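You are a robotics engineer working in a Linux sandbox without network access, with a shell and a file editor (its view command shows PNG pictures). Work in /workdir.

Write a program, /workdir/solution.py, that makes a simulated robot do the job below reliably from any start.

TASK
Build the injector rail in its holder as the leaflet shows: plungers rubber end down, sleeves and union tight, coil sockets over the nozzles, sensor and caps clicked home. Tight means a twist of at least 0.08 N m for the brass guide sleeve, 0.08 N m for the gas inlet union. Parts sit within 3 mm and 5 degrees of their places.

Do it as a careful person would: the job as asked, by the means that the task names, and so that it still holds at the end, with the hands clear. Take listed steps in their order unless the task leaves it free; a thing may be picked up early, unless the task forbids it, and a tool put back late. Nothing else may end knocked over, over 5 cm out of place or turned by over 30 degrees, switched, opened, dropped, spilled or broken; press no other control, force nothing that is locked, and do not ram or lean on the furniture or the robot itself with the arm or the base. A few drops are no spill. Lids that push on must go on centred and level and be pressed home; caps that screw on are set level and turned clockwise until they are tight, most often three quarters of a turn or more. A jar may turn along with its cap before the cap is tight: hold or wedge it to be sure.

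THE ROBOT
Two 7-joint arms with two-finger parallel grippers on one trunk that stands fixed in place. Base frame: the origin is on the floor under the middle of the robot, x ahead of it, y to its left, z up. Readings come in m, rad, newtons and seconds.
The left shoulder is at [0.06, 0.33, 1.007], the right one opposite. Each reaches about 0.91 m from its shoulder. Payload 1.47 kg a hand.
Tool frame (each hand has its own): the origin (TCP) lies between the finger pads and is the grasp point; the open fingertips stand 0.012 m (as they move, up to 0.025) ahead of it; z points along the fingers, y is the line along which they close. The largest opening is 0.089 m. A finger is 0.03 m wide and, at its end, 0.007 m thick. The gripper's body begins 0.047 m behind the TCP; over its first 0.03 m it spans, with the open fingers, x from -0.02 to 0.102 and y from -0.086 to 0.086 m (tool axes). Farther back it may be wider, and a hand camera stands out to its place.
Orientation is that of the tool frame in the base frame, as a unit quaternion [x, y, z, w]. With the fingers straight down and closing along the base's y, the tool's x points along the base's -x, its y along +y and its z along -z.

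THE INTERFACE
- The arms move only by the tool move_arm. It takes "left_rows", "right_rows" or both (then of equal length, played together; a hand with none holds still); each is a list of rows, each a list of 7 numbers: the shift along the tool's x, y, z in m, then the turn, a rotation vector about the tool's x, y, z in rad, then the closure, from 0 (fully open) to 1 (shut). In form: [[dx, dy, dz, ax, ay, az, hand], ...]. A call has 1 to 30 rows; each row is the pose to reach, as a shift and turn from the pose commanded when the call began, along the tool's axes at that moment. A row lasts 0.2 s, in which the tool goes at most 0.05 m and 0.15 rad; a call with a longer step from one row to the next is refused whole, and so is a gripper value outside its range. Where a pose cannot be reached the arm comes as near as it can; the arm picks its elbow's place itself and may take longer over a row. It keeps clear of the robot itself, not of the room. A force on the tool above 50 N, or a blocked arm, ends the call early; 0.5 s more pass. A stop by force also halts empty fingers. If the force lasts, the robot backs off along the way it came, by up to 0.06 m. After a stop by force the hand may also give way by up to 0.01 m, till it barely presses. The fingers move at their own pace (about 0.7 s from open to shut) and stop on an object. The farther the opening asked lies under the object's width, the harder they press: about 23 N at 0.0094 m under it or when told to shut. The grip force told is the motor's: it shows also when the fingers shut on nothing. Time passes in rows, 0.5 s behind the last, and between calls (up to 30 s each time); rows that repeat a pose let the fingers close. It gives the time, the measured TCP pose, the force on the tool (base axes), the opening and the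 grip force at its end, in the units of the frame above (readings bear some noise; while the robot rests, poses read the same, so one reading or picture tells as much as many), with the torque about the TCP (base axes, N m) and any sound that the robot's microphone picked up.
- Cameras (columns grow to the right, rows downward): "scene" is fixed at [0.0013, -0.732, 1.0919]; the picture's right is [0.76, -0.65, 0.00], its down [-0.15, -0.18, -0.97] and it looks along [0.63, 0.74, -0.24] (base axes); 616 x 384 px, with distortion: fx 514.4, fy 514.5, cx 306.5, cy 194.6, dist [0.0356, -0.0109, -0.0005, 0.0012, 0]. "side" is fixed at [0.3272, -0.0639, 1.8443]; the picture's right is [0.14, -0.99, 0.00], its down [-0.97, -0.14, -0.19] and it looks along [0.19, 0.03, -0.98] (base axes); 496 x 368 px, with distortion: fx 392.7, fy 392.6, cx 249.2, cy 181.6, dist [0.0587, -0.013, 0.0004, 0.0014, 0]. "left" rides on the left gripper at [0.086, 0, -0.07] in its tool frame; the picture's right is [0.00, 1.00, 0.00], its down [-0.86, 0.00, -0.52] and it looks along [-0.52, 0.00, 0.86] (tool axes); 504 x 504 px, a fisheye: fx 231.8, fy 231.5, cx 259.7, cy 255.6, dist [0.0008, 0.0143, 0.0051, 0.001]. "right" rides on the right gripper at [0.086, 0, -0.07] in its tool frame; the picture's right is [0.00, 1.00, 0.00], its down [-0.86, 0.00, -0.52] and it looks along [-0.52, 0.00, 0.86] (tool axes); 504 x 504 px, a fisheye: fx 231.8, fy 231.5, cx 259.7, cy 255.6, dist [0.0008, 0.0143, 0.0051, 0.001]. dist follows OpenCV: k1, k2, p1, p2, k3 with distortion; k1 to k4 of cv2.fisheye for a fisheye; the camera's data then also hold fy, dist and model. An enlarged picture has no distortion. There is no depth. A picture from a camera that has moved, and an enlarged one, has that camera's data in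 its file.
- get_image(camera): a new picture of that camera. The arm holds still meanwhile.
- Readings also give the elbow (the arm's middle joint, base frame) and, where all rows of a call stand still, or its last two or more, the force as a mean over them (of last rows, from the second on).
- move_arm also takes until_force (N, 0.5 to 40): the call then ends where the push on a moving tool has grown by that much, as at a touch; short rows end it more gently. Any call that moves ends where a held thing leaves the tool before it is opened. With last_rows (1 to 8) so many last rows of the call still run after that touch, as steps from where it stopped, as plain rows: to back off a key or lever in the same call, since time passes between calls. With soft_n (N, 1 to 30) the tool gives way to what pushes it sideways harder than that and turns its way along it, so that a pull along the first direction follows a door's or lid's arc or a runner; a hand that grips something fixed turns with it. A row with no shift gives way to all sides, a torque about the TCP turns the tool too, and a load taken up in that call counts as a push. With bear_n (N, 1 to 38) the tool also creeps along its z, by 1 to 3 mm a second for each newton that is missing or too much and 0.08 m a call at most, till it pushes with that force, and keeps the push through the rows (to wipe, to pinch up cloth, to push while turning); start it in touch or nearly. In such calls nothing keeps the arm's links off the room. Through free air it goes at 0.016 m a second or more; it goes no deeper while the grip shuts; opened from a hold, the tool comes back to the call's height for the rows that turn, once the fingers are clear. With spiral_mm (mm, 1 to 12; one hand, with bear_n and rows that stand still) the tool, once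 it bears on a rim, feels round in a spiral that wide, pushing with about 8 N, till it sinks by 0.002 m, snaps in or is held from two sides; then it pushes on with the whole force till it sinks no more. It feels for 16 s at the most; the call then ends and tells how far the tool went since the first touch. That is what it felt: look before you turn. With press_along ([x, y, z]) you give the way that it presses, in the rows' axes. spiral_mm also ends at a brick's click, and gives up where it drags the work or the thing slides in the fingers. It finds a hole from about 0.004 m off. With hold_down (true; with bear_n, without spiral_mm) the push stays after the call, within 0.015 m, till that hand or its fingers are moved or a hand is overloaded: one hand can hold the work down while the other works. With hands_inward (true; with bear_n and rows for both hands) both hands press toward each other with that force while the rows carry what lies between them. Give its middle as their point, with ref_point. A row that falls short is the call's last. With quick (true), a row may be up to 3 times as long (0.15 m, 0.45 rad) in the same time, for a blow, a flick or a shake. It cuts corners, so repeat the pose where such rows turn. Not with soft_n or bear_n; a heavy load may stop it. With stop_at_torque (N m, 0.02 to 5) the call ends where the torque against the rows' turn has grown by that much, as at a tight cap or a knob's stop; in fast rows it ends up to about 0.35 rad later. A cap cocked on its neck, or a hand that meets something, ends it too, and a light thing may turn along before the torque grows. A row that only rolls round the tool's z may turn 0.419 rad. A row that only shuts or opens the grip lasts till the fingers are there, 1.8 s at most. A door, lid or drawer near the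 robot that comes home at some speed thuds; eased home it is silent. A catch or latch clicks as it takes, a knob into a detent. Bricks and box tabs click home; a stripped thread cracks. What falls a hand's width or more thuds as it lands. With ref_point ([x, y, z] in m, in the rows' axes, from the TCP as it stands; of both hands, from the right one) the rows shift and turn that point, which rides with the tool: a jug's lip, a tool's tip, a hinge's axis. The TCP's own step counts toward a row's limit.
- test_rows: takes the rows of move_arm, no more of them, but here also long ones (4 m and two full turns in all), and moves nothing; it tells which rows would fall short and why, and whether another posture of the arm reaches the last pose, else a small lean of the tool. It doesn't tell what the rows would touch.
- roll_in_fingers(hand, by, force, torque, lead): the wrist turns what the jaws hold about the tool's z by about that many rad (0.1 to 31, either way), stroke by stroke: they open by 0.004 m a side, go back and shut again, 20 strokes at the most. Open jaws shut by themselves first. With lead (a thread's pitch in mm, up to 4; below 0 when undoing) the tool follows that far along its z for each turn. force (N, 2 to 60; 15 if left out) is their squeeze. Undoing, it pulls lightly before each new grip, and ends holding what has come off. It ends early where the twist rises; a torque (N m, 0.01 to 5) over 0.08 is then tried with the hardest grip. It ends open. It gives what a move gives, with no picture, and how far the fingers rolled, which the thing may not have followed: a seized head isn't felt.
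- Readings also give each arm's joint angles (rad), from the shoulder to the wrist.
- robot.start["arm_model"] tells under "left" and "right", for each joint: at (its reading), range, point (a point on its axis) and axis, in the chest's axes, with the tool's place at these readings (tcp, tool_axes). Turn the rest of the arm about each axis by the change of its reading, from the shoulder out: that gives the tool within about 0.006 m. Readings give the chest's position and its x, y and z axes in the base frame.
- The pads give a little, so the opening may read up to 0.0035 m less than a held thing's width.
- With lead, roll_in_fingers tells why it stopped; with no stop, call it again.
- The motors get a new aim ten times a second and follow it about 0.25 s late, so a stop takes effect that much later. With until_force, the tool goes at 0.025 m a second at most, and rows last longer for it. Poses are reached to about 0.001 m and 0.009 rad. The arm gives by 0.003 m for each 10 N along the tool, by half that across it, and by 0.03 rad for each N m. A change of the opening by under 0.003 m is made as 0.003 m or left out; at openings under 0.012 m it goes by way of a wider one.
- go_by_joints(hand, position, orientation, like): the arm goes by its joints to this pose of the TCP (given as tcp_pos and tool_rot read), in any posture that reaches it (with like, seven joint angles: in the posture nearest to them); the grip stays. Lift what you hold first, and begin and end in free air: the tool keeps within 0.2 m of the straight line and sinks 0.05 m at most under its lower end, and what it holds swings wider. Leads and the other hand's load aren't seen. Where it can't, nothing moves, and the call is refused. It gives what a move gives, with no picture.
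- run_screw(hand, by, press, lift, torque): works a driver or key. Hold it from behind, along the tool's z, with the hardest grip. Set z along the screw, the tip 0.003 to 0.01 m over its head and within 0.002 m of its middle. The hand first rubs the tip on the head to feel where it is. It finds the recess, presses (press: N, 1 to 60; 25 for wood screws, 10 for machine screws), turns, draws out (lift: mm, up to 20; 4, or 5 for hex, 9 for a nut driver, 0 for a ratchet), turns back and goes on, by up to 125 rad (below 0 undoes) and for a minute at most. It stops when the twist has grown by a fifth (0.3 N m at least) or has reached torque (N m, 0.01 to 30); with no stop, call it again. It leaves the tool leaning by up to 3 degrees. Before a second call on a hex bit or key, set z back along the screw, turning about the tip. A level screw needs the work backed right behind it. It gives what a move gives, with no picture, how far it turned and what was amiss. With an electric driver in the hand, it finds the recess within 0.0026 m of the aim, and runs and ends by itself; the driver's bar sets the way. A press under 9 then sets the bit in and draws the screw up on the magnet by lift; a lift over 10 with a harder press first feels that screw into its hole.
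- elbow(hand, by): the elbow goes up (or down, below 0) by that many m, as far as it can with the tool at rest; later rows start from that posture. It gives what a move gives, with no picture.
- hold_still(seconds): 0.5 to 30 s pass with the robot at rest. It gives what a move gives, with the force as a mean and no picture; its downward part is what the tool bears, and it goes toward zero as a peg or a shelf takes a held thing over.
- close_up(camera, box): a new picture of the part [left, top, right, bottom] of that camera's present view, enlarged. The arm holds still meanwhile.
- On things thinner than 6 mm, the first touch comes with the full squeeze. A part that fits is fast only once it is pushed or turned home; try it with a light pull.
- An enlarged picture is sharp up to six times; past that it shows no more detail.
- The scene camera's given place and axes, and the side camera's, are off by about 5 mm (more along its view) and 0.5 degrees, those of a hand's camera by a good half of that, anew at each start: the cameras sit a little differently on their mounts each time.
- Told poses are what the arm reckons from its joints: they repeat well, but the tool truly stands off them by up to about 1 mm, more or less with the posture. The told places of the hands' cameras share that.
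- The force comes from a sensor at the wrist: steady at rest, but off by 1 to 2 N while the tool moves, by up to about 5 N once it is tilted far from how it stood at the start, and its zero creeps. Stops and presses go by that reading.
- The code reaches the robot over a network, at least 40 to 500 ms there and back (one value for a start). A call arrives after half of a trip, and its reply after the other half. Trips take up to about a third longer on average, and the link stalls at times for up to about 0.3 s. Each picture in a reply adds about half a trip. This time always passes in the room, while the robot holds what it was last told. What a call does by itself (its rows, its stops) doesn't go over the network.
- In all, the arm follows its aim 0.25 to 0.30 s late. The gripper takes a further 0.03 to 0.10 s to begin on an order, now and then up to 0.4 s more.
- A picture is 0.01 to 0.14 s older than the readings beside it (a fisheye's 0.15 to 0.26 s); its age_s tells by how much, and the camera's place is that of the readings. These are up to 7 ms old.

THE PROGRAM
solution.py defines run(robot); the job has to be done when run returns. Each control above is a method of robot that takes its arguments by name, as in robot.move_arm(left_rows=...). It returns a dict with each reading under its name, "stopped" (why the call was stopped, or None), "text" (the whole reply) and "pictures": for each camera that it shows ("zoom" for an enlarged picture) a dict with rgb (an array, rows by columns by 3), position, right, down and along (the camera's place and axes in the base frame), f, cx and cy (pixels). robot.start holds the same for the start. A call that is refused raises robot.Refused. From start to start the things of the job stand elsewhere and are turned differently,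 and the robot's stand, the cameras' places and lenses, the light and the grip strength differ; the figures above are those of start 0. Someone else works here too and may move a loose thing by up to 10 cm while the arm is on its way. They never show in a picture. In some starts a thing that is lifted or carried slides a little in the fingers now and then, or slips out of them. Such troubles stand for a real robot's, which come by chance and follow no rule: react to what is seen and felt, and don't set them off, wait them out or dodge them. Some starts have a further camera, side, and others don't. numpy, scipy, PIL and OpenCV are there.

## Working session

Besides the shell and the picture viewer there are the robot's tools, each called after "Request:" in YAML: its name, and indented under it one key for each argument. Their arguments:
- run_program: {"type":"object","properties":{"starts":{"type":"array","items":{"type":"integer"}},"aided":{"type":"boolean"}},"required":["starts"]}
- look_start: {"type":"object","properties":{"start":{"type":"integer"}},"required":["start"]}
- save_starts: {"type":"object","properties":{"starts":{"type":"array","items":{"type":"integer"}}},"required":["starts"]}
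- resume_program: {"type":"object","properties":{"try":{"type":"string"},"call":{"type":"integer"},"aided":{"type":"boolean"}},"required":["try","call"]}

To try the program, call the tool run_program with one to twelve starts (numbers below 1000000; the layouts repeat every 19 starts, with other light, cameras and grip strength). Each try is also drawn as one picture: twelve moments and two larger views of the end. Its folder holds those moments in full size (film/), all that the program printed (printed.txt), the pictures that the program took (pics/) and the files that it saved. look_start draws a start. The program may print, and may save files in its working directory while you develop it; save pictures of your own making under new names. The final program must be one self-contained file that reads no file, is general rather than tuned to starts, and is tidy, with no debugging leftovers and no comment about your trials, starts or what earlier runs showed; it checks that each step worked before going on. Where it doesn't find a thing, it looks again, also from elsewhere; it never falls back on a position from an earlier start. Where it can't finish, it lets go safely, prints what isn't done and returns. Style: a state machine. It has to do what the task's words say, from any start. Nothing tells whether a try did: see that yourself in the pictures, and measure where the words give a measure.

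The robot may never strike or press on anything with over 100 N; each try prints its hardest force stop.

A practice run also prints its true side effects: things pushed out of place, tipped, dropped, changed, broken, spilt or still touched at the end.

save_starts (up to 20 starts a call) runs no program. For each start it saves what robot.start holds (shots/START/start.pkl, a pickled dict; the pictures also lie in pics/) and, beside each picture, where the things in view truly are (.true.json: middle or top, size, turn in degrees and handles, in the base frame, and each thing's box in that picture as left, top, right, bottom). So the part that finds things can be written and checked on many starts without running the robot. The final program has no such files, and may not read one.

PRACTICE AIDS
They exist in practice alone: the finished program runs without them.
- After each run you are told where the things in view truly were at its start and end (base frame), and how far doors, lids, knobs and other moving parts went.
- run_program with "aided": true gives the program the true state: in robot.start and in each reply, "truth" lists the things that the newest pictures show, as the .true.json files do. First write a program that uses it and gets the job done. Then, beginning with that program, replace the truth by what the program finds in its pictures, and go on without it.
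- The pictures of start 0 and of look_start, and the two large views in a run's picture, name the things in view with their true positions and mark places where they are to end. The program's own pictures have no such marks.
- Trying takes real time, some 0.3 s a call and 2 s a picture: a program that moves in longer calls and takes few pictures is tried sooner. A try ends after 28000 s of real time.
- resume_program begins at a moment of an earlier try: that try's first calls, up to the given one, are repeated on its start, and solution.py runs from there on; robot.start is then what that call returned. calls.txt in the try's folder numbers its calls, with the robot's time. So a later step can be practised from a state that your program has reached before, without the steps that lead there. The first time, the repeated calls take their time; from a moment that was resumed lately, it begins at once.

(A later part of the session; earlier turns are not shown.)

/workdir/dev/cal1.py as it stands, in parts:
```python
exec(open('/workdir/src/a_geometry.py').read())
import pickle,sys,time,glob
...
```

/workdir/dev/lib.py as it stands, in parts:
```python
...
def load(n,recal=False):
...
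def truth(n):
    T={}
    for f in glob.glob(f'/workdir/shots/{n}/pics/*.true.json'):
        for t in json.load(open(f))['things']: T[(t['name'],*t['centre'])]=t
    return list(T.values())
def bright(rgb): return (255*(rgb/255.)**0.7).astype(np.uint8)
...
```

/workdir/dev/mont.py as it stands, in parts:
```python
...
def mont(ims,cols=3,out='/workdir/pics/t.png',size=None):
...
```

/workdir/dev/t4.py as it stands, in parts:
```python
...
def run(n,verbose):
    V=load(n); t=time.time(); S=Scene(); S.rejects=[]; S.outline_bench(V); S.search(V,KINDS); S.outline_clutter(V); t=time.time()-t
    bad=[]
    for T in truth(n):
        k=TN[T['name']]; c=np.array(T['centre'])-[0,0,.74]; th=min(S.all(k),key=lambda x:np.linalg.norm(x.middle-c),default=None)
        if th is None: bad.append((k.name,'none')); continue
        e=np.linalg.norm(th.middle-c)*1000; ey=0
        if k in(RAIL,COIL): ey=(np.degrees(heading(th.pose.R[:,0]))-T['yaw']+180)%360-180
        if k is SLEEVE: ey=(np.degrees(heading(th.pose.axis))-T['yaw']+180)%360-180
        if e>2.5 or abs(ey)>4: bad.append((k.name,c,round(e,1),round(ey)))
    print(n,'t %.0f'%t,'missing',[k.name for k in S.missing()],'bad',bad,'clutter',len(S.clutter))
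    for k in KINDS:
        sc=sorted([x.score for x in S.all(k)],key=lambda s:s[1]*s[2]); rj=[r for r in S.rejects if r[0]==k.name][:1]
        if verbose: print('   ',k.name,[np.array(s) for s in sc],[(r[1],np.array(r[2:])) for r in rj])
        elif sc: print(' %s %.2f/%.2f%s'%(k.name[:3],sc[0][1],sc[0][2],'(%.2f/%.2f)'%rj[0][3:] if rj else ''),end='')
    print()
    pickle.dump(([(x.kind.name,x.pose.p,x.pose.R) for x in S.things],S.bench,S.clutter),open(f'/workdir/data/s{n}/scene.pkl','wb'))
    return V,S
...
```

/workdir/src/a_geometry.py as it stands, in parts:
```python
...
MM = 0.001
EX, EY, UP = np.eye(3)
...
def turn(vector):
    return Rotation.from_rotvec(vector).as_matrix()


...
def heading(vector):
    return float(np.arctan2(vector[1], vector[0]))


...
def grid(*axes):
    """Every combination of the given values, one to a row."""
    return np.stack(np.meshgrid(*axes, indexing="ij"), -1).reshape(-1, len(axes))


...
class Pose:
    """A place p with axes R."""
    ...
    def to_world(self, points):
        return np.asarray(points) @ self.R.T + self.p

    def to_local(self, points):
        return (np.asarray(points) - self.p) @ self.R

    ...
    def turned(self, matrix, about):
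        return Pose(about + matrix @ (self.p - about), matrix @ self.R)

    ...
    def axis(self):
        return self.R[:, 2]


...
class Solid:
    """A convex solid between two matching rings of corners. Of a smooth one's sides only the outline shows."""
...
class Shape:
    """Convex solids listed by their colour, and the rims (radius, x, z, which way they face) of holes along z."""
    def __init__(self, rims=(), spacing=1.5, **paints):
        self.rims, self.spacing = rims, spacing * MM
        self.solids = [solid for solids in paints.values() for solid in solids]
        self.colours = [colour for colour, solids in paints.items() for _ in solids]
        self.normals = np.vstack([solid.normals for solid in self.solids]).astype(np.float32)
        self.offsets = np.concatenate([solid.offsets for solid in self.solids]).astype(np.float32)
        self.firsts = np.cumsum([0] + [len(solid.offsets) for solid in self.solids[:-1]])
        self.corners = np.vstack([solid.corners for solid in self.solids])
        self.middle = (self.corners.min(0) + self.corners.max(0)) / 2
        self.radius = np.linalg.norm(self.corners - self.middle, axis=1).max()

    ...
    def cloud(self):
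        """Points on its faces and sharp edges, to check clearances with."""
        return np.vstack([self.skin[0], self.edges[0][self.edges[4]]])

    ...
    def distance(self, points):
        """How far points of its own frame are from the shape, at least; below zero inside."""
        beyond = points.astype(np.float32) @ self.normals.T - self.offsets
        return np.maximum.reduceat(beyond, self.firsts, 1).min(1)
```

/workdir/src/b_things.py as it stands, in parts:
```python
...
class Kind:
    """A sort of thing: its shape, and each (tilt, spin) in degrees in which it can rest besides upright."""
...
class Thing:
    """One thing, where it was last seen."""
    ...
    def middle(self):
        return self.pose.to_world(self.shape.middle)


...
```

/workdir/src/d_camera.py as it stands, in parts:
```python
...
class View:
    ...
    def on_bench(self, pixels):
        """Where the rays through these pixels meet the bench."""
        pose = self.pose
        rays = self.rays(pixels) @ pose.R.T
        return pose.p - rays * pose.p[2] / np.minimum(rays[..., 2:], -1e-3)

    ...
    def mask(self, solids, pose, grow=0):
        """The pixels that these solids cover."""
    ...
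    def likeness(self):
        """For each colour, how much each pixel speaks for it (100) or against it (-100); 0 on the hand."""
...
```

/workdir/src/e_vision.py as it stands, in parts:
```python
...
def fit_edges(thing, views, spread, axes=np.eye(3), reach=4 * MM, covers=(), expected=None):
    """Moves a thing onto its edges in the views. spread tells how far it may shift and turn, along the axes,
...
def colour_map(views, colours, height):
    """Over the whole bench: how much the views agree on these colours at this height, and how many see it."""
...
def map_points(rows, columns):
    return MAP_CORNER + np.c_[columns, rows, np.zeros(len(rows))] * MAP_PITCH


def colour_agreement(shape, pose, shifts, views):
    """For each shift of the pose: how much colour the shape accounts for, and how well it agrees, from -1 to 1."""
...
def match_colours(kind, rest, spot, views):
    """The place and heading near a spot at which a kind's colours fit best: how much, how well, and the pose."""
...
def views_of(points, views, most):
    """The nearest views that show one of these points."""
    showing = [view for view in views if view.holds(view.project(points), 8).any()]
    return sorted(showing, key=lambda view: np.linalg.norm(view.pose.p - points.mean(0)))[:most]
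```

View /workdir/pics/t.png

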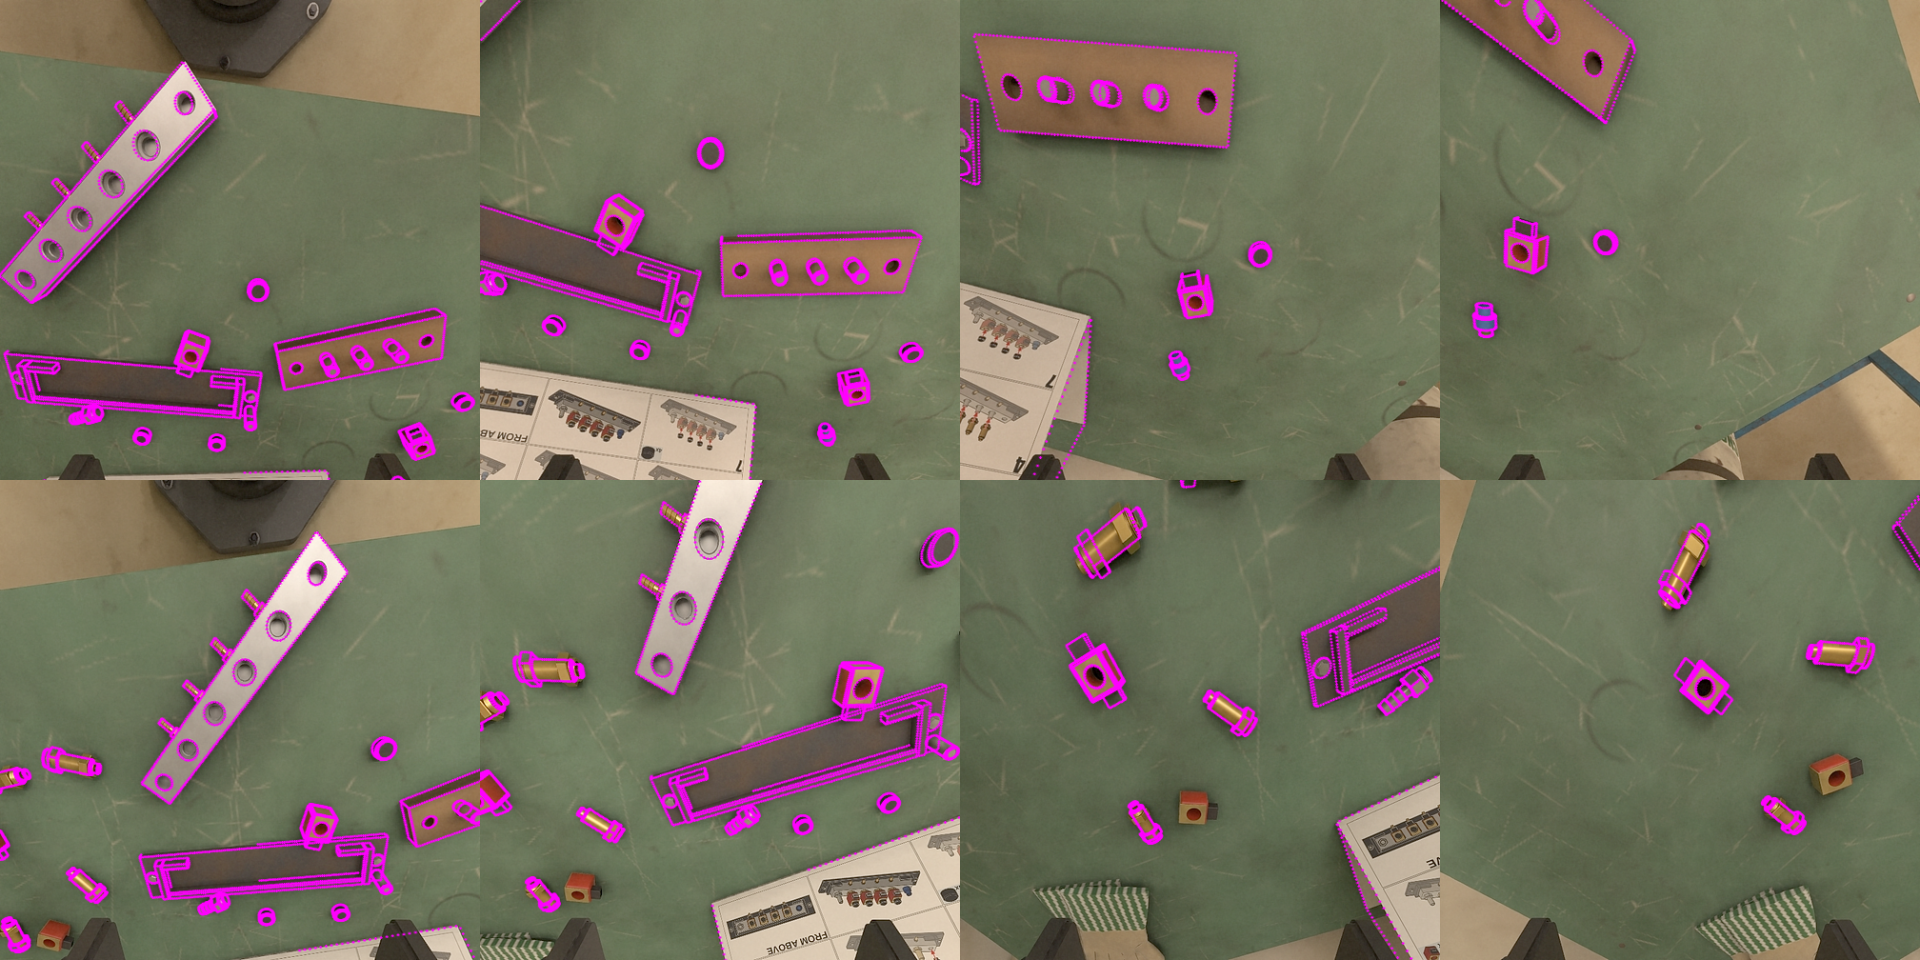

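```bash
cd /workdir && cat > src/f_scene.py <<'EOF'


# ---------------------------------------------------------------- what is where

ON_A_FLOOR = np.array([5 * MM, 5 * MM, 0.7 * MM, 0.003, 0.003, 0.2])


def upright_prism(mask, z0, z1):
    """The convex outline of a mask over the bench, as a solid between two heights."""
    hull = cv2.approxPolyDP(cv2.convexHull(cv2.findNonZero(mask.astype(np.uint8))), 2, True)[:, 0]
    return Solid(*(map_points(hull[:, 1], hull[:, 0]) / MM + UP * z for z in (z0, z1)))


class Scene:
    """The bench with the things on it. Its top is at z = 0."""

    def __init__(self):
        self.things = []
        self.bench = None

    def all(self, kind):
        return [thing for thing in self.things if thing.kind is kind]

    def missing(self):
        return [kind for kind in KINDS if len(self.all(kind)) < kind.count]

    def outline_bench(self, views):
        agreement, _ = colour_map(views, ["bench"], 0.0)
        top = cv2.morphologyEx((agreement > 0.5).astype(np.uint8), cv2.MORPH_OPEN, np.ones((9, 9)))
        self.bench = Shape(bench=[upright_prism(top, -1000, 1000)])

    def outline_clutter(self, views):
        """Adds whatever large things the views have left unexplained, to keep clear of."""
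        agreement, _ = colour_map(views, ["bench"], 10 * MM)
        other = cv2.morphologyEx((agreement < -0.2).astype(np.uint8), cv2.MORPH_CLOSE, np.ones((5, 5)))
        count, labels = cv2.connectedComponents(cv2.morphologyEx(other, cv2.MORPH_OPEN, np.ones((27, 27))))
        for label in range(1, count):
            spread = other & cv2.dilate((labels == label).astype(np.uint8), np.ones((25, 25)))
            self.add(Thing(Kind("clutter", 0, Shape(spacing=5, paper=[upright_prism(spread, 0, 25)])), Pose()), views)

    def add(self, thing, views):
        self.things.append(thing)
        for view in views:
            view.explain(thing)

    def explain(self, views):
        """Blanks what the views show of known things and of the room round the bench."""
        for view in views:
            pixels = grid(*(np.arange(2, size, 4) for size in view.size[::-1]))[:, ::-1].astype(float)
            beyond = (self.bench.distance(view.on_bench(pixels)) > -4 * MM).reshape(-1, (view.size[0] + 1) // 4)
            view.likeness[:, cv2.resize(beyond.astype(np.uint8), tuple(view.size)) > 0] = 0
            for thing in self.things:
                view.explain(thing)

    def floor(self, kind, rest, spot):
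        """The height on which a part would rest at a spot."""
        floors = [0.0]
        for thing in self.things if kind in SMALL_PARTS else ():
            x, y, _ = np.abs(thing.pose.to_local(spot)) / MM
            if thing.kind is BLOCK and x < 90 and y < 26:
                slim = kind in (PLUNGER, SENSOR) and abs(rest.axis[2]) > 0.9
                in_hole = slim and np.hypot(np.subtract(BLOCK_HOLES, x), y).min() < 7
                floors.append(BLOCK_HOLE_FLOOR + 2 * (kind is SENSOR) if in_hole else BLOCK_HEIGHT)
            elif thing.kind is RAIL and x < 120 and y < 17:
                floors.append(round(thing.pose.p[2] / MM) + RAIL_HEIGHT)
            elif thing.kind is HOLDER and x < 150 and y < 31.2:
                floors.append(HOLDER_FLOOR)
        return max(floors) * MM

    @staticmethod
    def hints(kind, rest, views):
        """Spots at which the views show a kind's colours, at the height that they have in this rest."""
        points, normals, colours = kind.shape.skin
        top = normals @ rest.R[2] > 0.4
        points = rest.to_world(points[top])
        width = points[:, :2].std(0).mean() / MAP_PITCH
        spots = []
        for lift in (0, 9 * MM) if kind is PLUNGER and rest is kind.rests[0] else (0,):
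            agreement, _ = colour_map(views, set(colours[top]), points[:, 2].mean() + lift)
            smooth = cv2.GaussianBlur(np.maximum(agreement, 0), (0, 0), 0.6 * width)
            peaks = (smooth == cv2.dilate(smooth, np.ones((2 * int(width) + 3,) * 2))) & (smooth > 0.2)
            spots += list(map_points(*np.nonzero(peaks))[np.argsort(-smooth[peaks])[:2 * kind.count + 2]])
        return spots

    def guesses(self, kind, views):
        """Poses in which a kind's colours fit the views, with how much they account for; the best first."""
        guesses = []
        for rest in kind.rests:
            for spot in self.hints(kind, rest, views):
                near = views_of(spot + rest.to_world(kind.shape.corners), views, 6 if kind in SMALL_PARTS else 12)
                around = np.c_[grid(*[(-7 * MM, 0, 7 * MM)] * 2), np.zeros(9)] + spot
                for floor in {self.floor(kind, rest, point) for point in around}:
                    total, agreement, pose = match_colours(kind, rest, spot + UP * floor, near)
                    if agreement > 0.2:
                        guesses.append((total, Thing(kind, pose), rest, floor, near))
        return sorted(guesses, key=lambda guess: -guess[0])

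    def finds(self, kind, views):
        """Fitted things of a kind, each with how sure it is; the surest first."""
        finds = []
        for total, guess, rest, floor, near in self.guesses(kind, views):
            if any(sureness > 0.3 and total < 0.75 * other_total and np.linalg.norm(other.middle - guess.middle) < 0.015
                   for sureness, other_total, other in finds):
                continue
            for flip in (0,) if kind.turned and abs(rest.axis[2]) > 0.9 else (0, np.pi):
                guess.pose = guess.pose.turned(turn(UP * flip), guess.middle)
                thing, share = fit_edges(guess, near[:5], ON_A_FLOOR, reach=7 * MM + kind.shape.radius / 60,
                                         covers=self.things)
                agreement = colour_agreement(kind.shape, thing.pose, np.zeros((1, 3)), near)[1][0]
                if abs(self.floor(kind, rest, thing.middle) - floor) < MM:
                    finds.append((share * max(agreement, 0) ** 0.5, total, thing))
        return sorted(finds, key=lambda find: -find[0])

    def search(self, views, kinds):
        """Adds the missing things of these kinds that the explained views show."""
        for kind in kinds:
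            for sureness, _, thing in self.finds(kind, views) if len(self.all(kind)) < kind.count else ():
                if len(self.all(kind)) < kind.count and not self.overlaps(thing):
                    thing.score = sureness
                    self.add(thing, views)
                elif not self.overlaps(thing): self.rejects.append((kind.name,thing.middle,sureness))

    def overlaps(self, thing):
        core = thing.middle + 0.7 * (thing.pose.to_world(thing.shape.cloud[::7]) - thing.middle)
        return any(other.shape.distance(other.pose.to_local(core)).min() < -MM for other in self.things
                   if other.kind is not BLOCK or thing.kind not in (PLUNGER, SENSOR))
EOF
python3 - <<'EOF'
s=open('/workdir/dev/t4.py').read()
s=s.replace("S.search(V,KINDS); S.outline_clutter(V);","S.explain(V); S.search(V,KINDS[:4]); S.outline_clutter(V); S.search(V,SMALL_PARTS);")
s=s.replace("len(S.clutter))","[x.middle[:2] for x in S.things if x.kind.name=='clutter'])")
a=s.index("    for k in KINDS:"); b=s.index("    print()")
s=s[:a]+'''    for k in KINDS:
        sc=sorted([x.score for x in S.all(k)]); rj=[r for r in S.rejects if r[0]==k.name][:1]
        if sc: print(' %s %.2f%s'%(k.name[:3],sc[0],'(%.2f)'%rj[0][2] if rj else ''),end='')
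'''+s[b:]
s=s.replace("([(x.kind.name,x.pose.p,x.pose.R) for x in S.things],S.bench,S.clutter)","([(x.kind.name,x.pose.p,x.pose.R,x.shape.corners) for x in S.things],S.bench.corners)").replace("round(e,1)","round(float(e),1)")
open('/workdir/dev/t4.py','w').write(s)
EOF
python3 dev/t4.py "range(0,19,2)" > /tmp/a.txt & python3 dev/t4.py "range(1,19,2)"; wait; cat /tmp/a.txt
```

```text
1 t 30 missing ['coil'] bad [('rail', array([0.48, 0.05, 0.02]), 19.4, 180), ('coil', array([0.73, 0.08, 0.02]), 234.8, -178)] clutter [array([ 0.81, -0.53])]
 lea 0.09 hol 0.54 blo 0.67 rai 0.59 coi 0.45 sen 0.61 sle 0.48(0.09) uni 0.47(0.18) cap 0.36 plu 0.56(0.33)
3 t 27 missing ['leaflet'] bad [('coil', array([ 0.88, -0.17,  0.02]), 1.5, 179), ('plunger', array([0.78, 0.2 , 0.03]), 70.5, 0), ('sleeve', array([ 0.77, -0.02,  0.01]), 2.7, 1), ('sleeve', array([ 0.79, -0.18,  0.01]), 2.6, -17)] clutter [array([ 0.85, -0.44]), array([ 0.86, -0.05]), array([0.86, 0.17])]
 hol 0.46 blo 0.54 rai 0.68(0.23) coi 0.38 sen 0.48 sle 0.28 uni 0.51(0.19) cap 0.52 plu 0.42(0.42)
5 t 35 missing ['leaflet'] bad [('rail', array([0.48, 0.04, 0.02]), 349.7, -122), ('plunger', array([0.83, 0.42, 0.02]), 152.2, 0), ('plunger', array([0.72, 0.35, 0.03]), 37.0, 0), ('plunger', array([0.74, 0.28, 0.03]), 35.3, 0)] clutter [array([ 0.82, -0.4 ]), array([0.85, 0.33])]
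 hol 0.55 blo 0.64 rai 0.21 coi 0.49 sen 0.51 sle 0.50 uni 0.28(0.19) cap 0.49(0.33) plu 0.25(0.24)
7 t 32 missing ['leaflet'] bad [('rail', array([0.52, 0.03, 0.02]), 292.0, -164), ('plunger', array([0.77, 0.42, 0.02]), 235.6, 0), ('plunger', array([0.72, 0.28, 0.03]), 128.5, 0), ('plunger', array([0.73, 0.24, 0.03]), 107.1, 0)] clutter [array([ 0.82, -0.49]), array([ 0.85, -0.14])]
 hol 0.51 blo 0.58 rai 0.19 coi 0.45 sen 0.55 sle 0.60 uni 0.19(0.19) cap 0.47(0.25) plu 0.28(0.22)
9 t 30 missing ['leaflet'] bad [('rail', array([0.48, 0.12, 0.02]), 389.1, 81), ('plunger', array([0.72, 0.38, 0.03]), 35.2, 0)] clutter [array([ 0.82, -0.45]), array([ 0.87, -0.17]), array([0.85, 0.1 ])]
 hol 0.60 blo 0.61 rai 0.22 coi 0.46 sen 0.45 sle 0.54 uni 0.21(0.20) cap 0.52(0.29) plu 0.40(0.39)
11 t 33 missing ['leaflet'] bad [('rail', array([0.53, 0.07, 0.02]), 19.6, 180), ('coil', array([ 0.68, -0.1 ,  0.02]), 13.1, 2), ('cap', array([0.82, 0.47, 0.01]), 326.0, 0)] clutter [array([ 0.85, -0.39]), array([0.87, 0.21])]
 hol 0.53 blo 0.63 rai 0.55(0.19) coi 0.18 sen 0.33 sle 0.43 uni 0.19(0.17) cap 0.31(0.30) plu 0.50(0.21)
13 t 32 missing ['leaflet'] bad [('rail', array([0.48, 0.03, 0.02]), 362.0, -46), ('plunger', array([0.67, 0.42, 0.02]), 187.6, 0), ('plunger', array([0.61, 0.27, 0.03]), 35.6, 0), ('plunger', array([0.67, 0.16, 0.02]), 89.1, 0), ('coil', array([ 0.77, -0.05,  0.02]), 2.8, 0)] clutter [array([ 0.82, -0.49]), array([ 0.87, -0.17]), array([0.87, 0.11])]
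 hol 0.42 blo 0.64 rai 0.22 coi 0.30 sen 0.62 sle 0.52 uni 0.18(0.15) cap 0.35(0.22) plu 0.35(0.33)
15 t 27 missing [] bad [('rail', array([0.41, 0.  , 0.02]), 19.2, 180), ('coil', array([ 0.69, -0.03,  0.02]), 12.0, 179)] clutter [array([ 0.79, -0.5 ])]
 lea 0.76 hol 0.49 blo 0.59 rai 0.52 coi 0.22 sen 0.47 sle 0.53 uni 0.54 cap 0.42 plu 0.49
17 t 32 missing [] bad [] clutter [array([ 0.79, -0.5 ])]
 lea 0.15 hol 0.52 blo 0.61 rai 0.69(0.12) coi 0.46 sen 0.57 sle 0.49 uni 0.46(0.18) cap 0.43 plu 0.57(0.31)
0 t 31 missing ['leaflet'] bad [('plunger', array([0.75, 0.32, 0.03]), 172.2, 0), ('plunger', array([0.75, 0.29, 0.03]), 173.2, 0), ('plunger', array([0.65, 0.23, 0.02]), 114.4, 0)] clutter [array([ 0.84, -0.45]), array([0.86, 0.18])]
 hol 0.59 blo 0.62 rai 0.66(0.18) coi 0.45 sen 0.60 sle 0.47 uni 0.43(0.21) cap 0.46(0.32) plu 0.15(0.14)
2 t 26 missing [] bad [] clutter [array([ 0.8 , -0.41])]
 lea 0.50 hol 0.53 blo 0.69 rai 0.61 coi 0.40 sen 0.54 sle 0.53 uni 0.35 cap 0.39 plu 0.57(0.20)
4 t 31 missing ['leaflet'] bad [('plunger', array([0.6 , 0.24, 0.03]), 344.9, 0), ('plunger', array([0.61, 0.2 , 0.03]), 313.0, 0), ('plunger', array([0.62, 0.17, 0.03]), 282.1, 0), ('plunger', array([0.7 , 0.09, 0.03]), 168.8, 0), ('cap', array([ 0.77, -0.05,  0.01]), 3.6, 0)] clutter [array([ 0.88, -0.16]), array([0.86, 0.13])]
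 hol 0.62 blo 0.71 rai 0.74(0.24) coi 0.48 sen 0.49 sle 0.59 uni 0.53(0.25) cap 0.49(0.41) plu 0.27(0.21)
6 t 29 missing [] bad [('plunger', array([0.59, 0.17, 0.03]), 119.7, 0)] clutter [array([ 0.8 , -0.41])]
 lea 0.44 hol 0.57 blo 0.69 rai 0.73 coi 0.44 sen 0.66 sle 0.50 uni 0.44 cap 0.44 plu 0.18(0.07)
8 t 30 missing ['leaflet'] bad [('rail', array([ 0.55, -0.18,  0.02]), 290.3, 176), ('plunger', array([0.69, 0.25, 0.03]), 319.1, 0), ('plunger', array([0.68, 0.22, 0.03]), 299.4, 0), ('plunger', array([0.67, 0.18, 0.03]), 283.0, 0), ('plunger', array([ 0.49, -0.05,  0.02]), 124.2, 0), ('coil', array([ 0.74, -0.02,  0.02]), 2.6, 180)] clutter [array([ 0.88, -0.19]), array([0.86, 0.1 ])]
 hol 0.59 blo 0.59 rai 0.25 coi 0.38 sen 0.58 sle 0.59 uni 0.20(0.18) cap 0.42(0.31) plu 0.34(0.33)
10 t 31 missing ['leaflet'] bad [('rail', array([0.55, 0.01, 0.02]), 250.5, -6)] clutter [array([ 0.82, -0.49]), array([ 0.86, -0.13]), array([0.86, 0.18])]
 hol 0.52 blo 0.67 rai 0.21 coi 0.42 sen 0.62 sle 0.34 uni 0.22(0.16) cap 0.40(0.21) plu 0.54(0.33)
12 t 31 missing ['leaflet'] bad [('rail', array([ 0.5 , -0.01,  0.02]), 18.7, -180), ('coil', array([0.75, 0.33, 0.02]), 8.6, 96), ('coil', array([0.74, 0.03, 0.02]), 2.4, 180)] clutter [array([ 0.82, -0.44]), array([0.86, 0.08])]
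 hol 0.47 blo 0.60 rai 0.48(0.20) coi 0.13 sen 0.61 sle 0.47 uni 0.47 cap 0.46 plu 0.46
14 t 28 missing [] bad [('rail', array([0.38, 0.15, 0.02]), 20.0, 180)] clutter [array([ 0.78, -0.36])]
 lea 0.69 hol 0.58 blo 0.74 rai 0.56 coi 0.52 sen 0.62 sle 0.61 uni 0.48 cap 0.45 plu 0.57
16 t 34 missing ['leaflet', 'coil'] bad [('rail', array([ 0.53, -0.06,  0.02]), 337.1, 48), ('plunger', array([0.82, 0.29, 0.01]), 101.4, 0), ('plunger', array([0.76, 0.21, 0.03]), 90.1, 0), ('plunger', array([0.76, 0.17, 0.03]), 90.4, 0), ('coil', array([ 0.76, -0.12,  0.02]), 332.3, -34), ('plunger', array([0.68, 0.12, 0.01]), 169.9, 0), ('sleeve', array([ 0.67, -0.45,  0.01]), 1.5, -5)] clutter [array([ 0.85, -0.1 ])]
 hol 0.48 blo 0.56 rai 0.21(0.00) coi 0.53 sen 0.53 sle 0.40 uni 0.19(0.14) cap 0.48(0.20) plu 0.23(0.23)
18 t 29 missing ['leaflet'] bad [('rail', array([ 0.4 , -0.03,  0.02]), 411.5, -163), ('plunger', array([0.76, 0.31, 0.03]), 116.3, 0), ('plunger', array([0.76, 0.28, 0.03]), 91.6, 0)] clutter [array([ 0.82, -0.45]), array([ 0.87, -0.18]), array([0.84, 0.13])]
 hol 0.55 blo 0.55 rai 0.22 coi 0.50 sen 0.44 sle 0.52 uni 0.31(0.18) cap 0.46(0.38) plu 0.38(0.32)
```

```bash
cd /workdir && python3 - <<'EOF'
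s=open('src/f_scene.py').read()
s=s.replace('''    def outline_clutter(''','''    def find_leaflet(self, views):
        """The leaflet is the broadest white on the bench; its foot is the straight edge that faces the robot."""
        agreement, _ = colour_map(views, ["paper"], 0.0)
        rows, columns = np.nonzero(agreement > 0.2)
        paper = np.zeros(agreement.shape, np.uint8)
        paper[rows, columns] = self.bench.distance(map_points(rows, columns)) < 0
        paper = cv2.morphologyEx(cv2.morphologyEx(paper, cv2.MORPH_CLOSE, np.ones((5, 5))), cv2.MORPH_OPEN, np.ones((5, 5)))
        count, labels, sizes, _ = cv2.connectedComponentsWithStats(paper)
        if count < 2 or sizes[1:, cv2.CC_STAT_AREA].max() * MAP_PITCH ** 2 < 0.012:
            return
        paper = labels == 1 + np.argmax(sizes[1:, cv2.CC_STAT_AREA])
        rows = np.flatnonzero(paper.any(1))
        front = paper[rows].argmax(1)
        apart = len(rows) // 3
        slope = np.median((front[apart:] - front[:-apart]) / apart)
        offset = np.median(front - slope * rows)
        ends = rows[np.abs(front - slope * rows - offset) < 3][[0, -1]]
        right, left = map_points(ends, slope * ends + offset)
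        guess = Thing(LEAFLET, Pose((left + right) / 2, turn(UP * heading(right - left))))
        self.add(fit_edges(guess, views, ON_A_FLOOR, reach=12 * MM)[0], views)

    def outline_clutter(''')
s=s.replace('''            for flip in (0,) if kind.turned and abs(rest.axis[2]) > 0.9 else (0, np.pi):
                guess.pose = guess.pose.turned(turn(UP * flip), guess.middle)
                thing, share = fit_edges(guess, near[:5]''','''            ways = 1 if kind.turned and abs(rest.axis[2]) > 0.9 else 4 if kind is COIL else 2
            for _ in range(ways):
                guess.pose = guess.pose.turned(turn(UP * 2 * np.pi / ways), guess.middle)
                thing, share = fit_edges(guess, near[:5]''')
open('src/f_scene.py','w').write(s)
s=open('src/a_geometry.py').read()
s=s.replace('''        self.middle = (self.corners.min(0) + self.corners.max(0)) / 2
''','''        bulks = [np.ptp(solid.corners, axis=0).prod() for solid in self.solids]
        self.middle = np.average([solid.corners.mean(0) for solid in self.solids], 0, bulks)
''')
open('src/a_geometry.py','w').write(s)
s=open('dev/t4.py').read()
s=s.replace("S.explain(V); S.search(V,KINDS[:4]);","S.find_leaflet(V); [setattr(x,'score',0) for x in S.things]; S.explain(V); S.search(V,KINDS[1:4]);")
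s=s.replace("th=min(S.all(k),key=lambda x:np.linalg.norm(x.middle-c)","mid=lambda x:x.pose.to_world((x.shape.corners.min(0)+x.shape.corners.max(0))/2); th=min(S.all(k),key=lambda x:np.linalg.norm(mid(x)-c)").replace("e=np.linalg.norm(th.middle-c)","e=np.linalg.norm(mid(th)-c)")
s=s.replace("[x.middle[:2] for x in S.things if x.kind.name=='clutter'])","sum(x.kind.name=='clutter' for x in S.things),S.all(HOLDER)[0].pose.p*1000,round(np.degrees(heading(S.all(HOLDER)[0].pose.R[:,0])),1),S.all(LEAFLET)[0].pose.p)")
open('dev/t4.py','w').write(s)
EOF
python3 dev/t4.py "range(0,19,2)" > /tmp/a.txt & python3 dev/t4.py "range(1,19,2)"; wait; cat /tmp/a.txt
```

```text
1 t 29 missing [] bad [] clutter 1 [634.16 -50.2   -0.32] -90.2 [ 0.78 -0.03  0.  ]
 lea 0.00 hol 0.54 blo 0.67 rai 0.71 coi 0.45 sen 0.61 sle 0.52 uni 0.47(0.11) cap 0.40 plu 0.56
3 t 34 missing ['rail'] bad [('rail', 'none'), ('sleeve', array([ 0.77, -0.02,  0.01]), 2.7, 1)] clutter 1 [684.85  48.74  -0.04] -90.0 [0.83 0.11 0.  ]
 lea 0.00 hol 0.46 blo 0.54 coi 0.44 sen 0.48 sle 0.53 uni 0.20(0.18) cap 0.52(0.29) plu 0.50(0.40)
5 t 32 missing [] bad [('rail', array([0.48, 0.04, 0.02]), 42.2, 0)] clutter 1 [634.33  99.69  -0.2 ] -90.1 [0.8  0.18 0.  ]
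 lea 0.00 hol 0.55 blo 0.64 rai 0.44 coi 0.49 sen 0.51 sle 0.52 uni 0.50(0.22) cap 0.49 plu 0.37(0.27)
7 t 32 missing [] bad [] clutter 1 [635.73  -0.04   0.01] -90.0 [0.8 0.  0. ]
 lea 0.00 hol 0.51 blo 0.58 rai 0.61 coi 0.45 sen 0.55 sle 0.60 uni 0.52 cap 0.47 plu 0.43
9 t 30 missing [] bad [] clutter 1 [635.01  50.54  -0.4 ] -90.0 [ 0.8  -0.03  0.  ]
 lea 0.00 hol 0.60 blo 0.61 rai 0.72 coi 0.46 sen 0.45 sle 0.54 uni 0.47(0.21) cap 0.52 plu 0.47
11 t 29 missing [] bad [] clutter 1 [684.69  99.78  -0.12] -89.9 [0.84 0.13 0.  ]
 lea 0.00 hol 0.53 blo 0.63 rai 0.74 coi 0.39 sen 0.33 sle 0.43 uni 0.30 cap 0.26 plu 0.50
13 t 26 missing [] bad [('coil', array([ 0.77, -0.05,  0.02]), 2.8, 0)] clutter 1 [634.07   0.47  -0.5 ] -90.3 [ 0.82 -0.01  0.  ]
 lea 0.00 hol 0.42 blo 0.64 rai 0.60 coi 0.36 sen 0.62 sle 0.51 uni 0.39 cap 0.35 plu 0.51
15 t 26 missing [] bad [] clutter 1 [584.59   0.45  -0.53] -90.0 [ 0.75 -0.07  0.  ]
 lea 0.00 hol 0.49 blo 0.59 rai 0.69 coi 0.42 sen 0.47 sle 0.53 uni 0.54 cap 0.42 plu 0.49
17 t 31 missing [] bad [] clutter 1 [585.07  -0.8   -0.4 ] -89.9 [ 0.74 -0.06  0.  ]
 lea 0.00 hol 0.52 blo 0.61 rai 0.70 coi 0.47 sen 0.57 sle 0.53 uni 0.46 cap 0.43 plu 0.57
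0 t 31 missing [] bad [] clutter 1 [684.06  49.1   -0.39] -89.9 [0.83 0.12 0.  ]
 lea 0.00 hol 0.59 blo 0.62 rai 0.67 coi 0.45 sen 0.60 sle 0.47 uni 0.43(0.00) cap 0.46 plu 0.48(0.08)
2 t 30 missing [] bad [] clutter 1 [584.29  98.59  -0.98] -90.1 [0.76 0.13 0.  ]
 lea 0.00 hol 0.53 blo 0.69 rai 0.57 coi 0.40 sen 0.54 sle 0.53 uni 0.35 cap 0.39 plu 0.57
4 t 29 missing [] bad [('cap', array([ 0.77, -0.05,  0.01]), 3.6, 0)] clutter 0 [684.56 -50.76  -0.5 ] -90.2 [0.84 0.01 0.  ]
 lea 0.00 hol 0.62 blo 0.71 rai 0.74 coi 0.48 sen 0.49 sle 0.59 uni 0.53(0.12) cap 0.49 plu 0.53
6 t 32 missing ['plunger'] bad [('plunger', array([0.59, 0.17, 0.03]), 119.7, 0)] clutter 1 [585.72 100.54  -0.39] -90.0 [0.74 0.08 0.  ]
 lea 0.00 hol 0.57 blo 0.69 rai 0.73 coi 0.45 sen 0.66 sle 0.50 uni 0.44 cap 0.44 plu 0.56
8 t 30 missing [] bad [('coil', array([ 0.74, -0.02,  0.02]), 2.6, 0)] clutter 0 [ 635.96 -101.05   -0.33] -90.1 [ 0.82 -0.04  0.  ]
 lea 0.00 hol 0.59 blo 0.59 rai 0.78 coi 0.44 sen 0.58 sle 0.59 uni 0.57(0.00) cap 0.42 plu 0.50(0.00)
10 t 31 missing [] bad [] clutter 1 [634.8    0.37   0.06] -89.9 [0.8  0.05 0.  ]
 lea 0.00 hol 0.52 blo 0.67 rai 0.53 coi 0.42 sen 0.62 sle 0.36 uni 0.37(0.14) cap 0.40 plu 0.54(0.20)
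12 t 27 missing [] bad [] clutter 1 [634.1   50.02  -0.94] -90.2 [0.82 0.09 0.  ]
 lea 0.00 hol 0.47 blo 0.60 rai 0.59 coi 0.37 sen 0.61 sle 0.47 uni 0.47 cap 0.46 plu 0.46
14 t 26 missing [] bad [] clutter 1 [535.63 150.61  -0.47] -90.0 [0.72 0.16 0.  ]
 lea 0.00 hol 0.58 blo 0.74 rai 0.68 coi 0.53 sen 0.62 sle 0.59 uni 0.48 cap 0.45 plu 0.57
16 t 31 missing [] bad [('sleeve', array([ 0.67, -0.45,  0.01]), 1.6, -5)] clutter 0 [684.96 -50.59   0.31] -89.9 [0.81 0.02 0.  ]
 lea 0.00 hol 0.48 blo 0.56 rai 0.65 coi 0.44 sen 0.53 sle 0.40 uni 0.48(0.17) cap 0.48 plu 0.40(0.14)
18 t 28 missing [] bad [('rail', array([ 0.4 , -0.03,  0.02]), 11.0, 0)] clutter 1 [633.67  50.72  -0.68] -90.2 [ 0.8  -0.03  0.  ]
 lea 0.00 hol 0.55 blo 0.55 rai 0.33 coi 0.51 sen 0.44 sle 0.52 uni 0.46(0.09) cap 0.46 plu 0.48(0.22)
```

```bash
cd /workdir && cat > dev/t5.py <<'EOF'
exec(open('/workdir/dev/lib.py').read())
ims=[]
for n,c,h in((3,'steel',.03),(5,'steel',.03),(18,'steel',.03),(6,'steel',.044)):
    V=load(n); a,w=colour_map(V,[c],h); im=np.clip(127+127*a,0,255).astype(np.uint8).T[::-1,::-1][120:400,170:530]
    ims.append(cv2.resize(im,None,fx=1.4,fy=1.4))
    T=[t for t in truth(n) if 'rail' in t['name']][0]; p=np.array(T['centre'])-[0,0,.74] if n!=6 else np.array([.589,.175,.03])
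    for v in views_of(p[None],V,3): ims.append(cv2.resize(bright(v.rgb),(392,392)))
mont(ims,4)
EOF
python3 dev/t5.py
```

```text
(no output)
```

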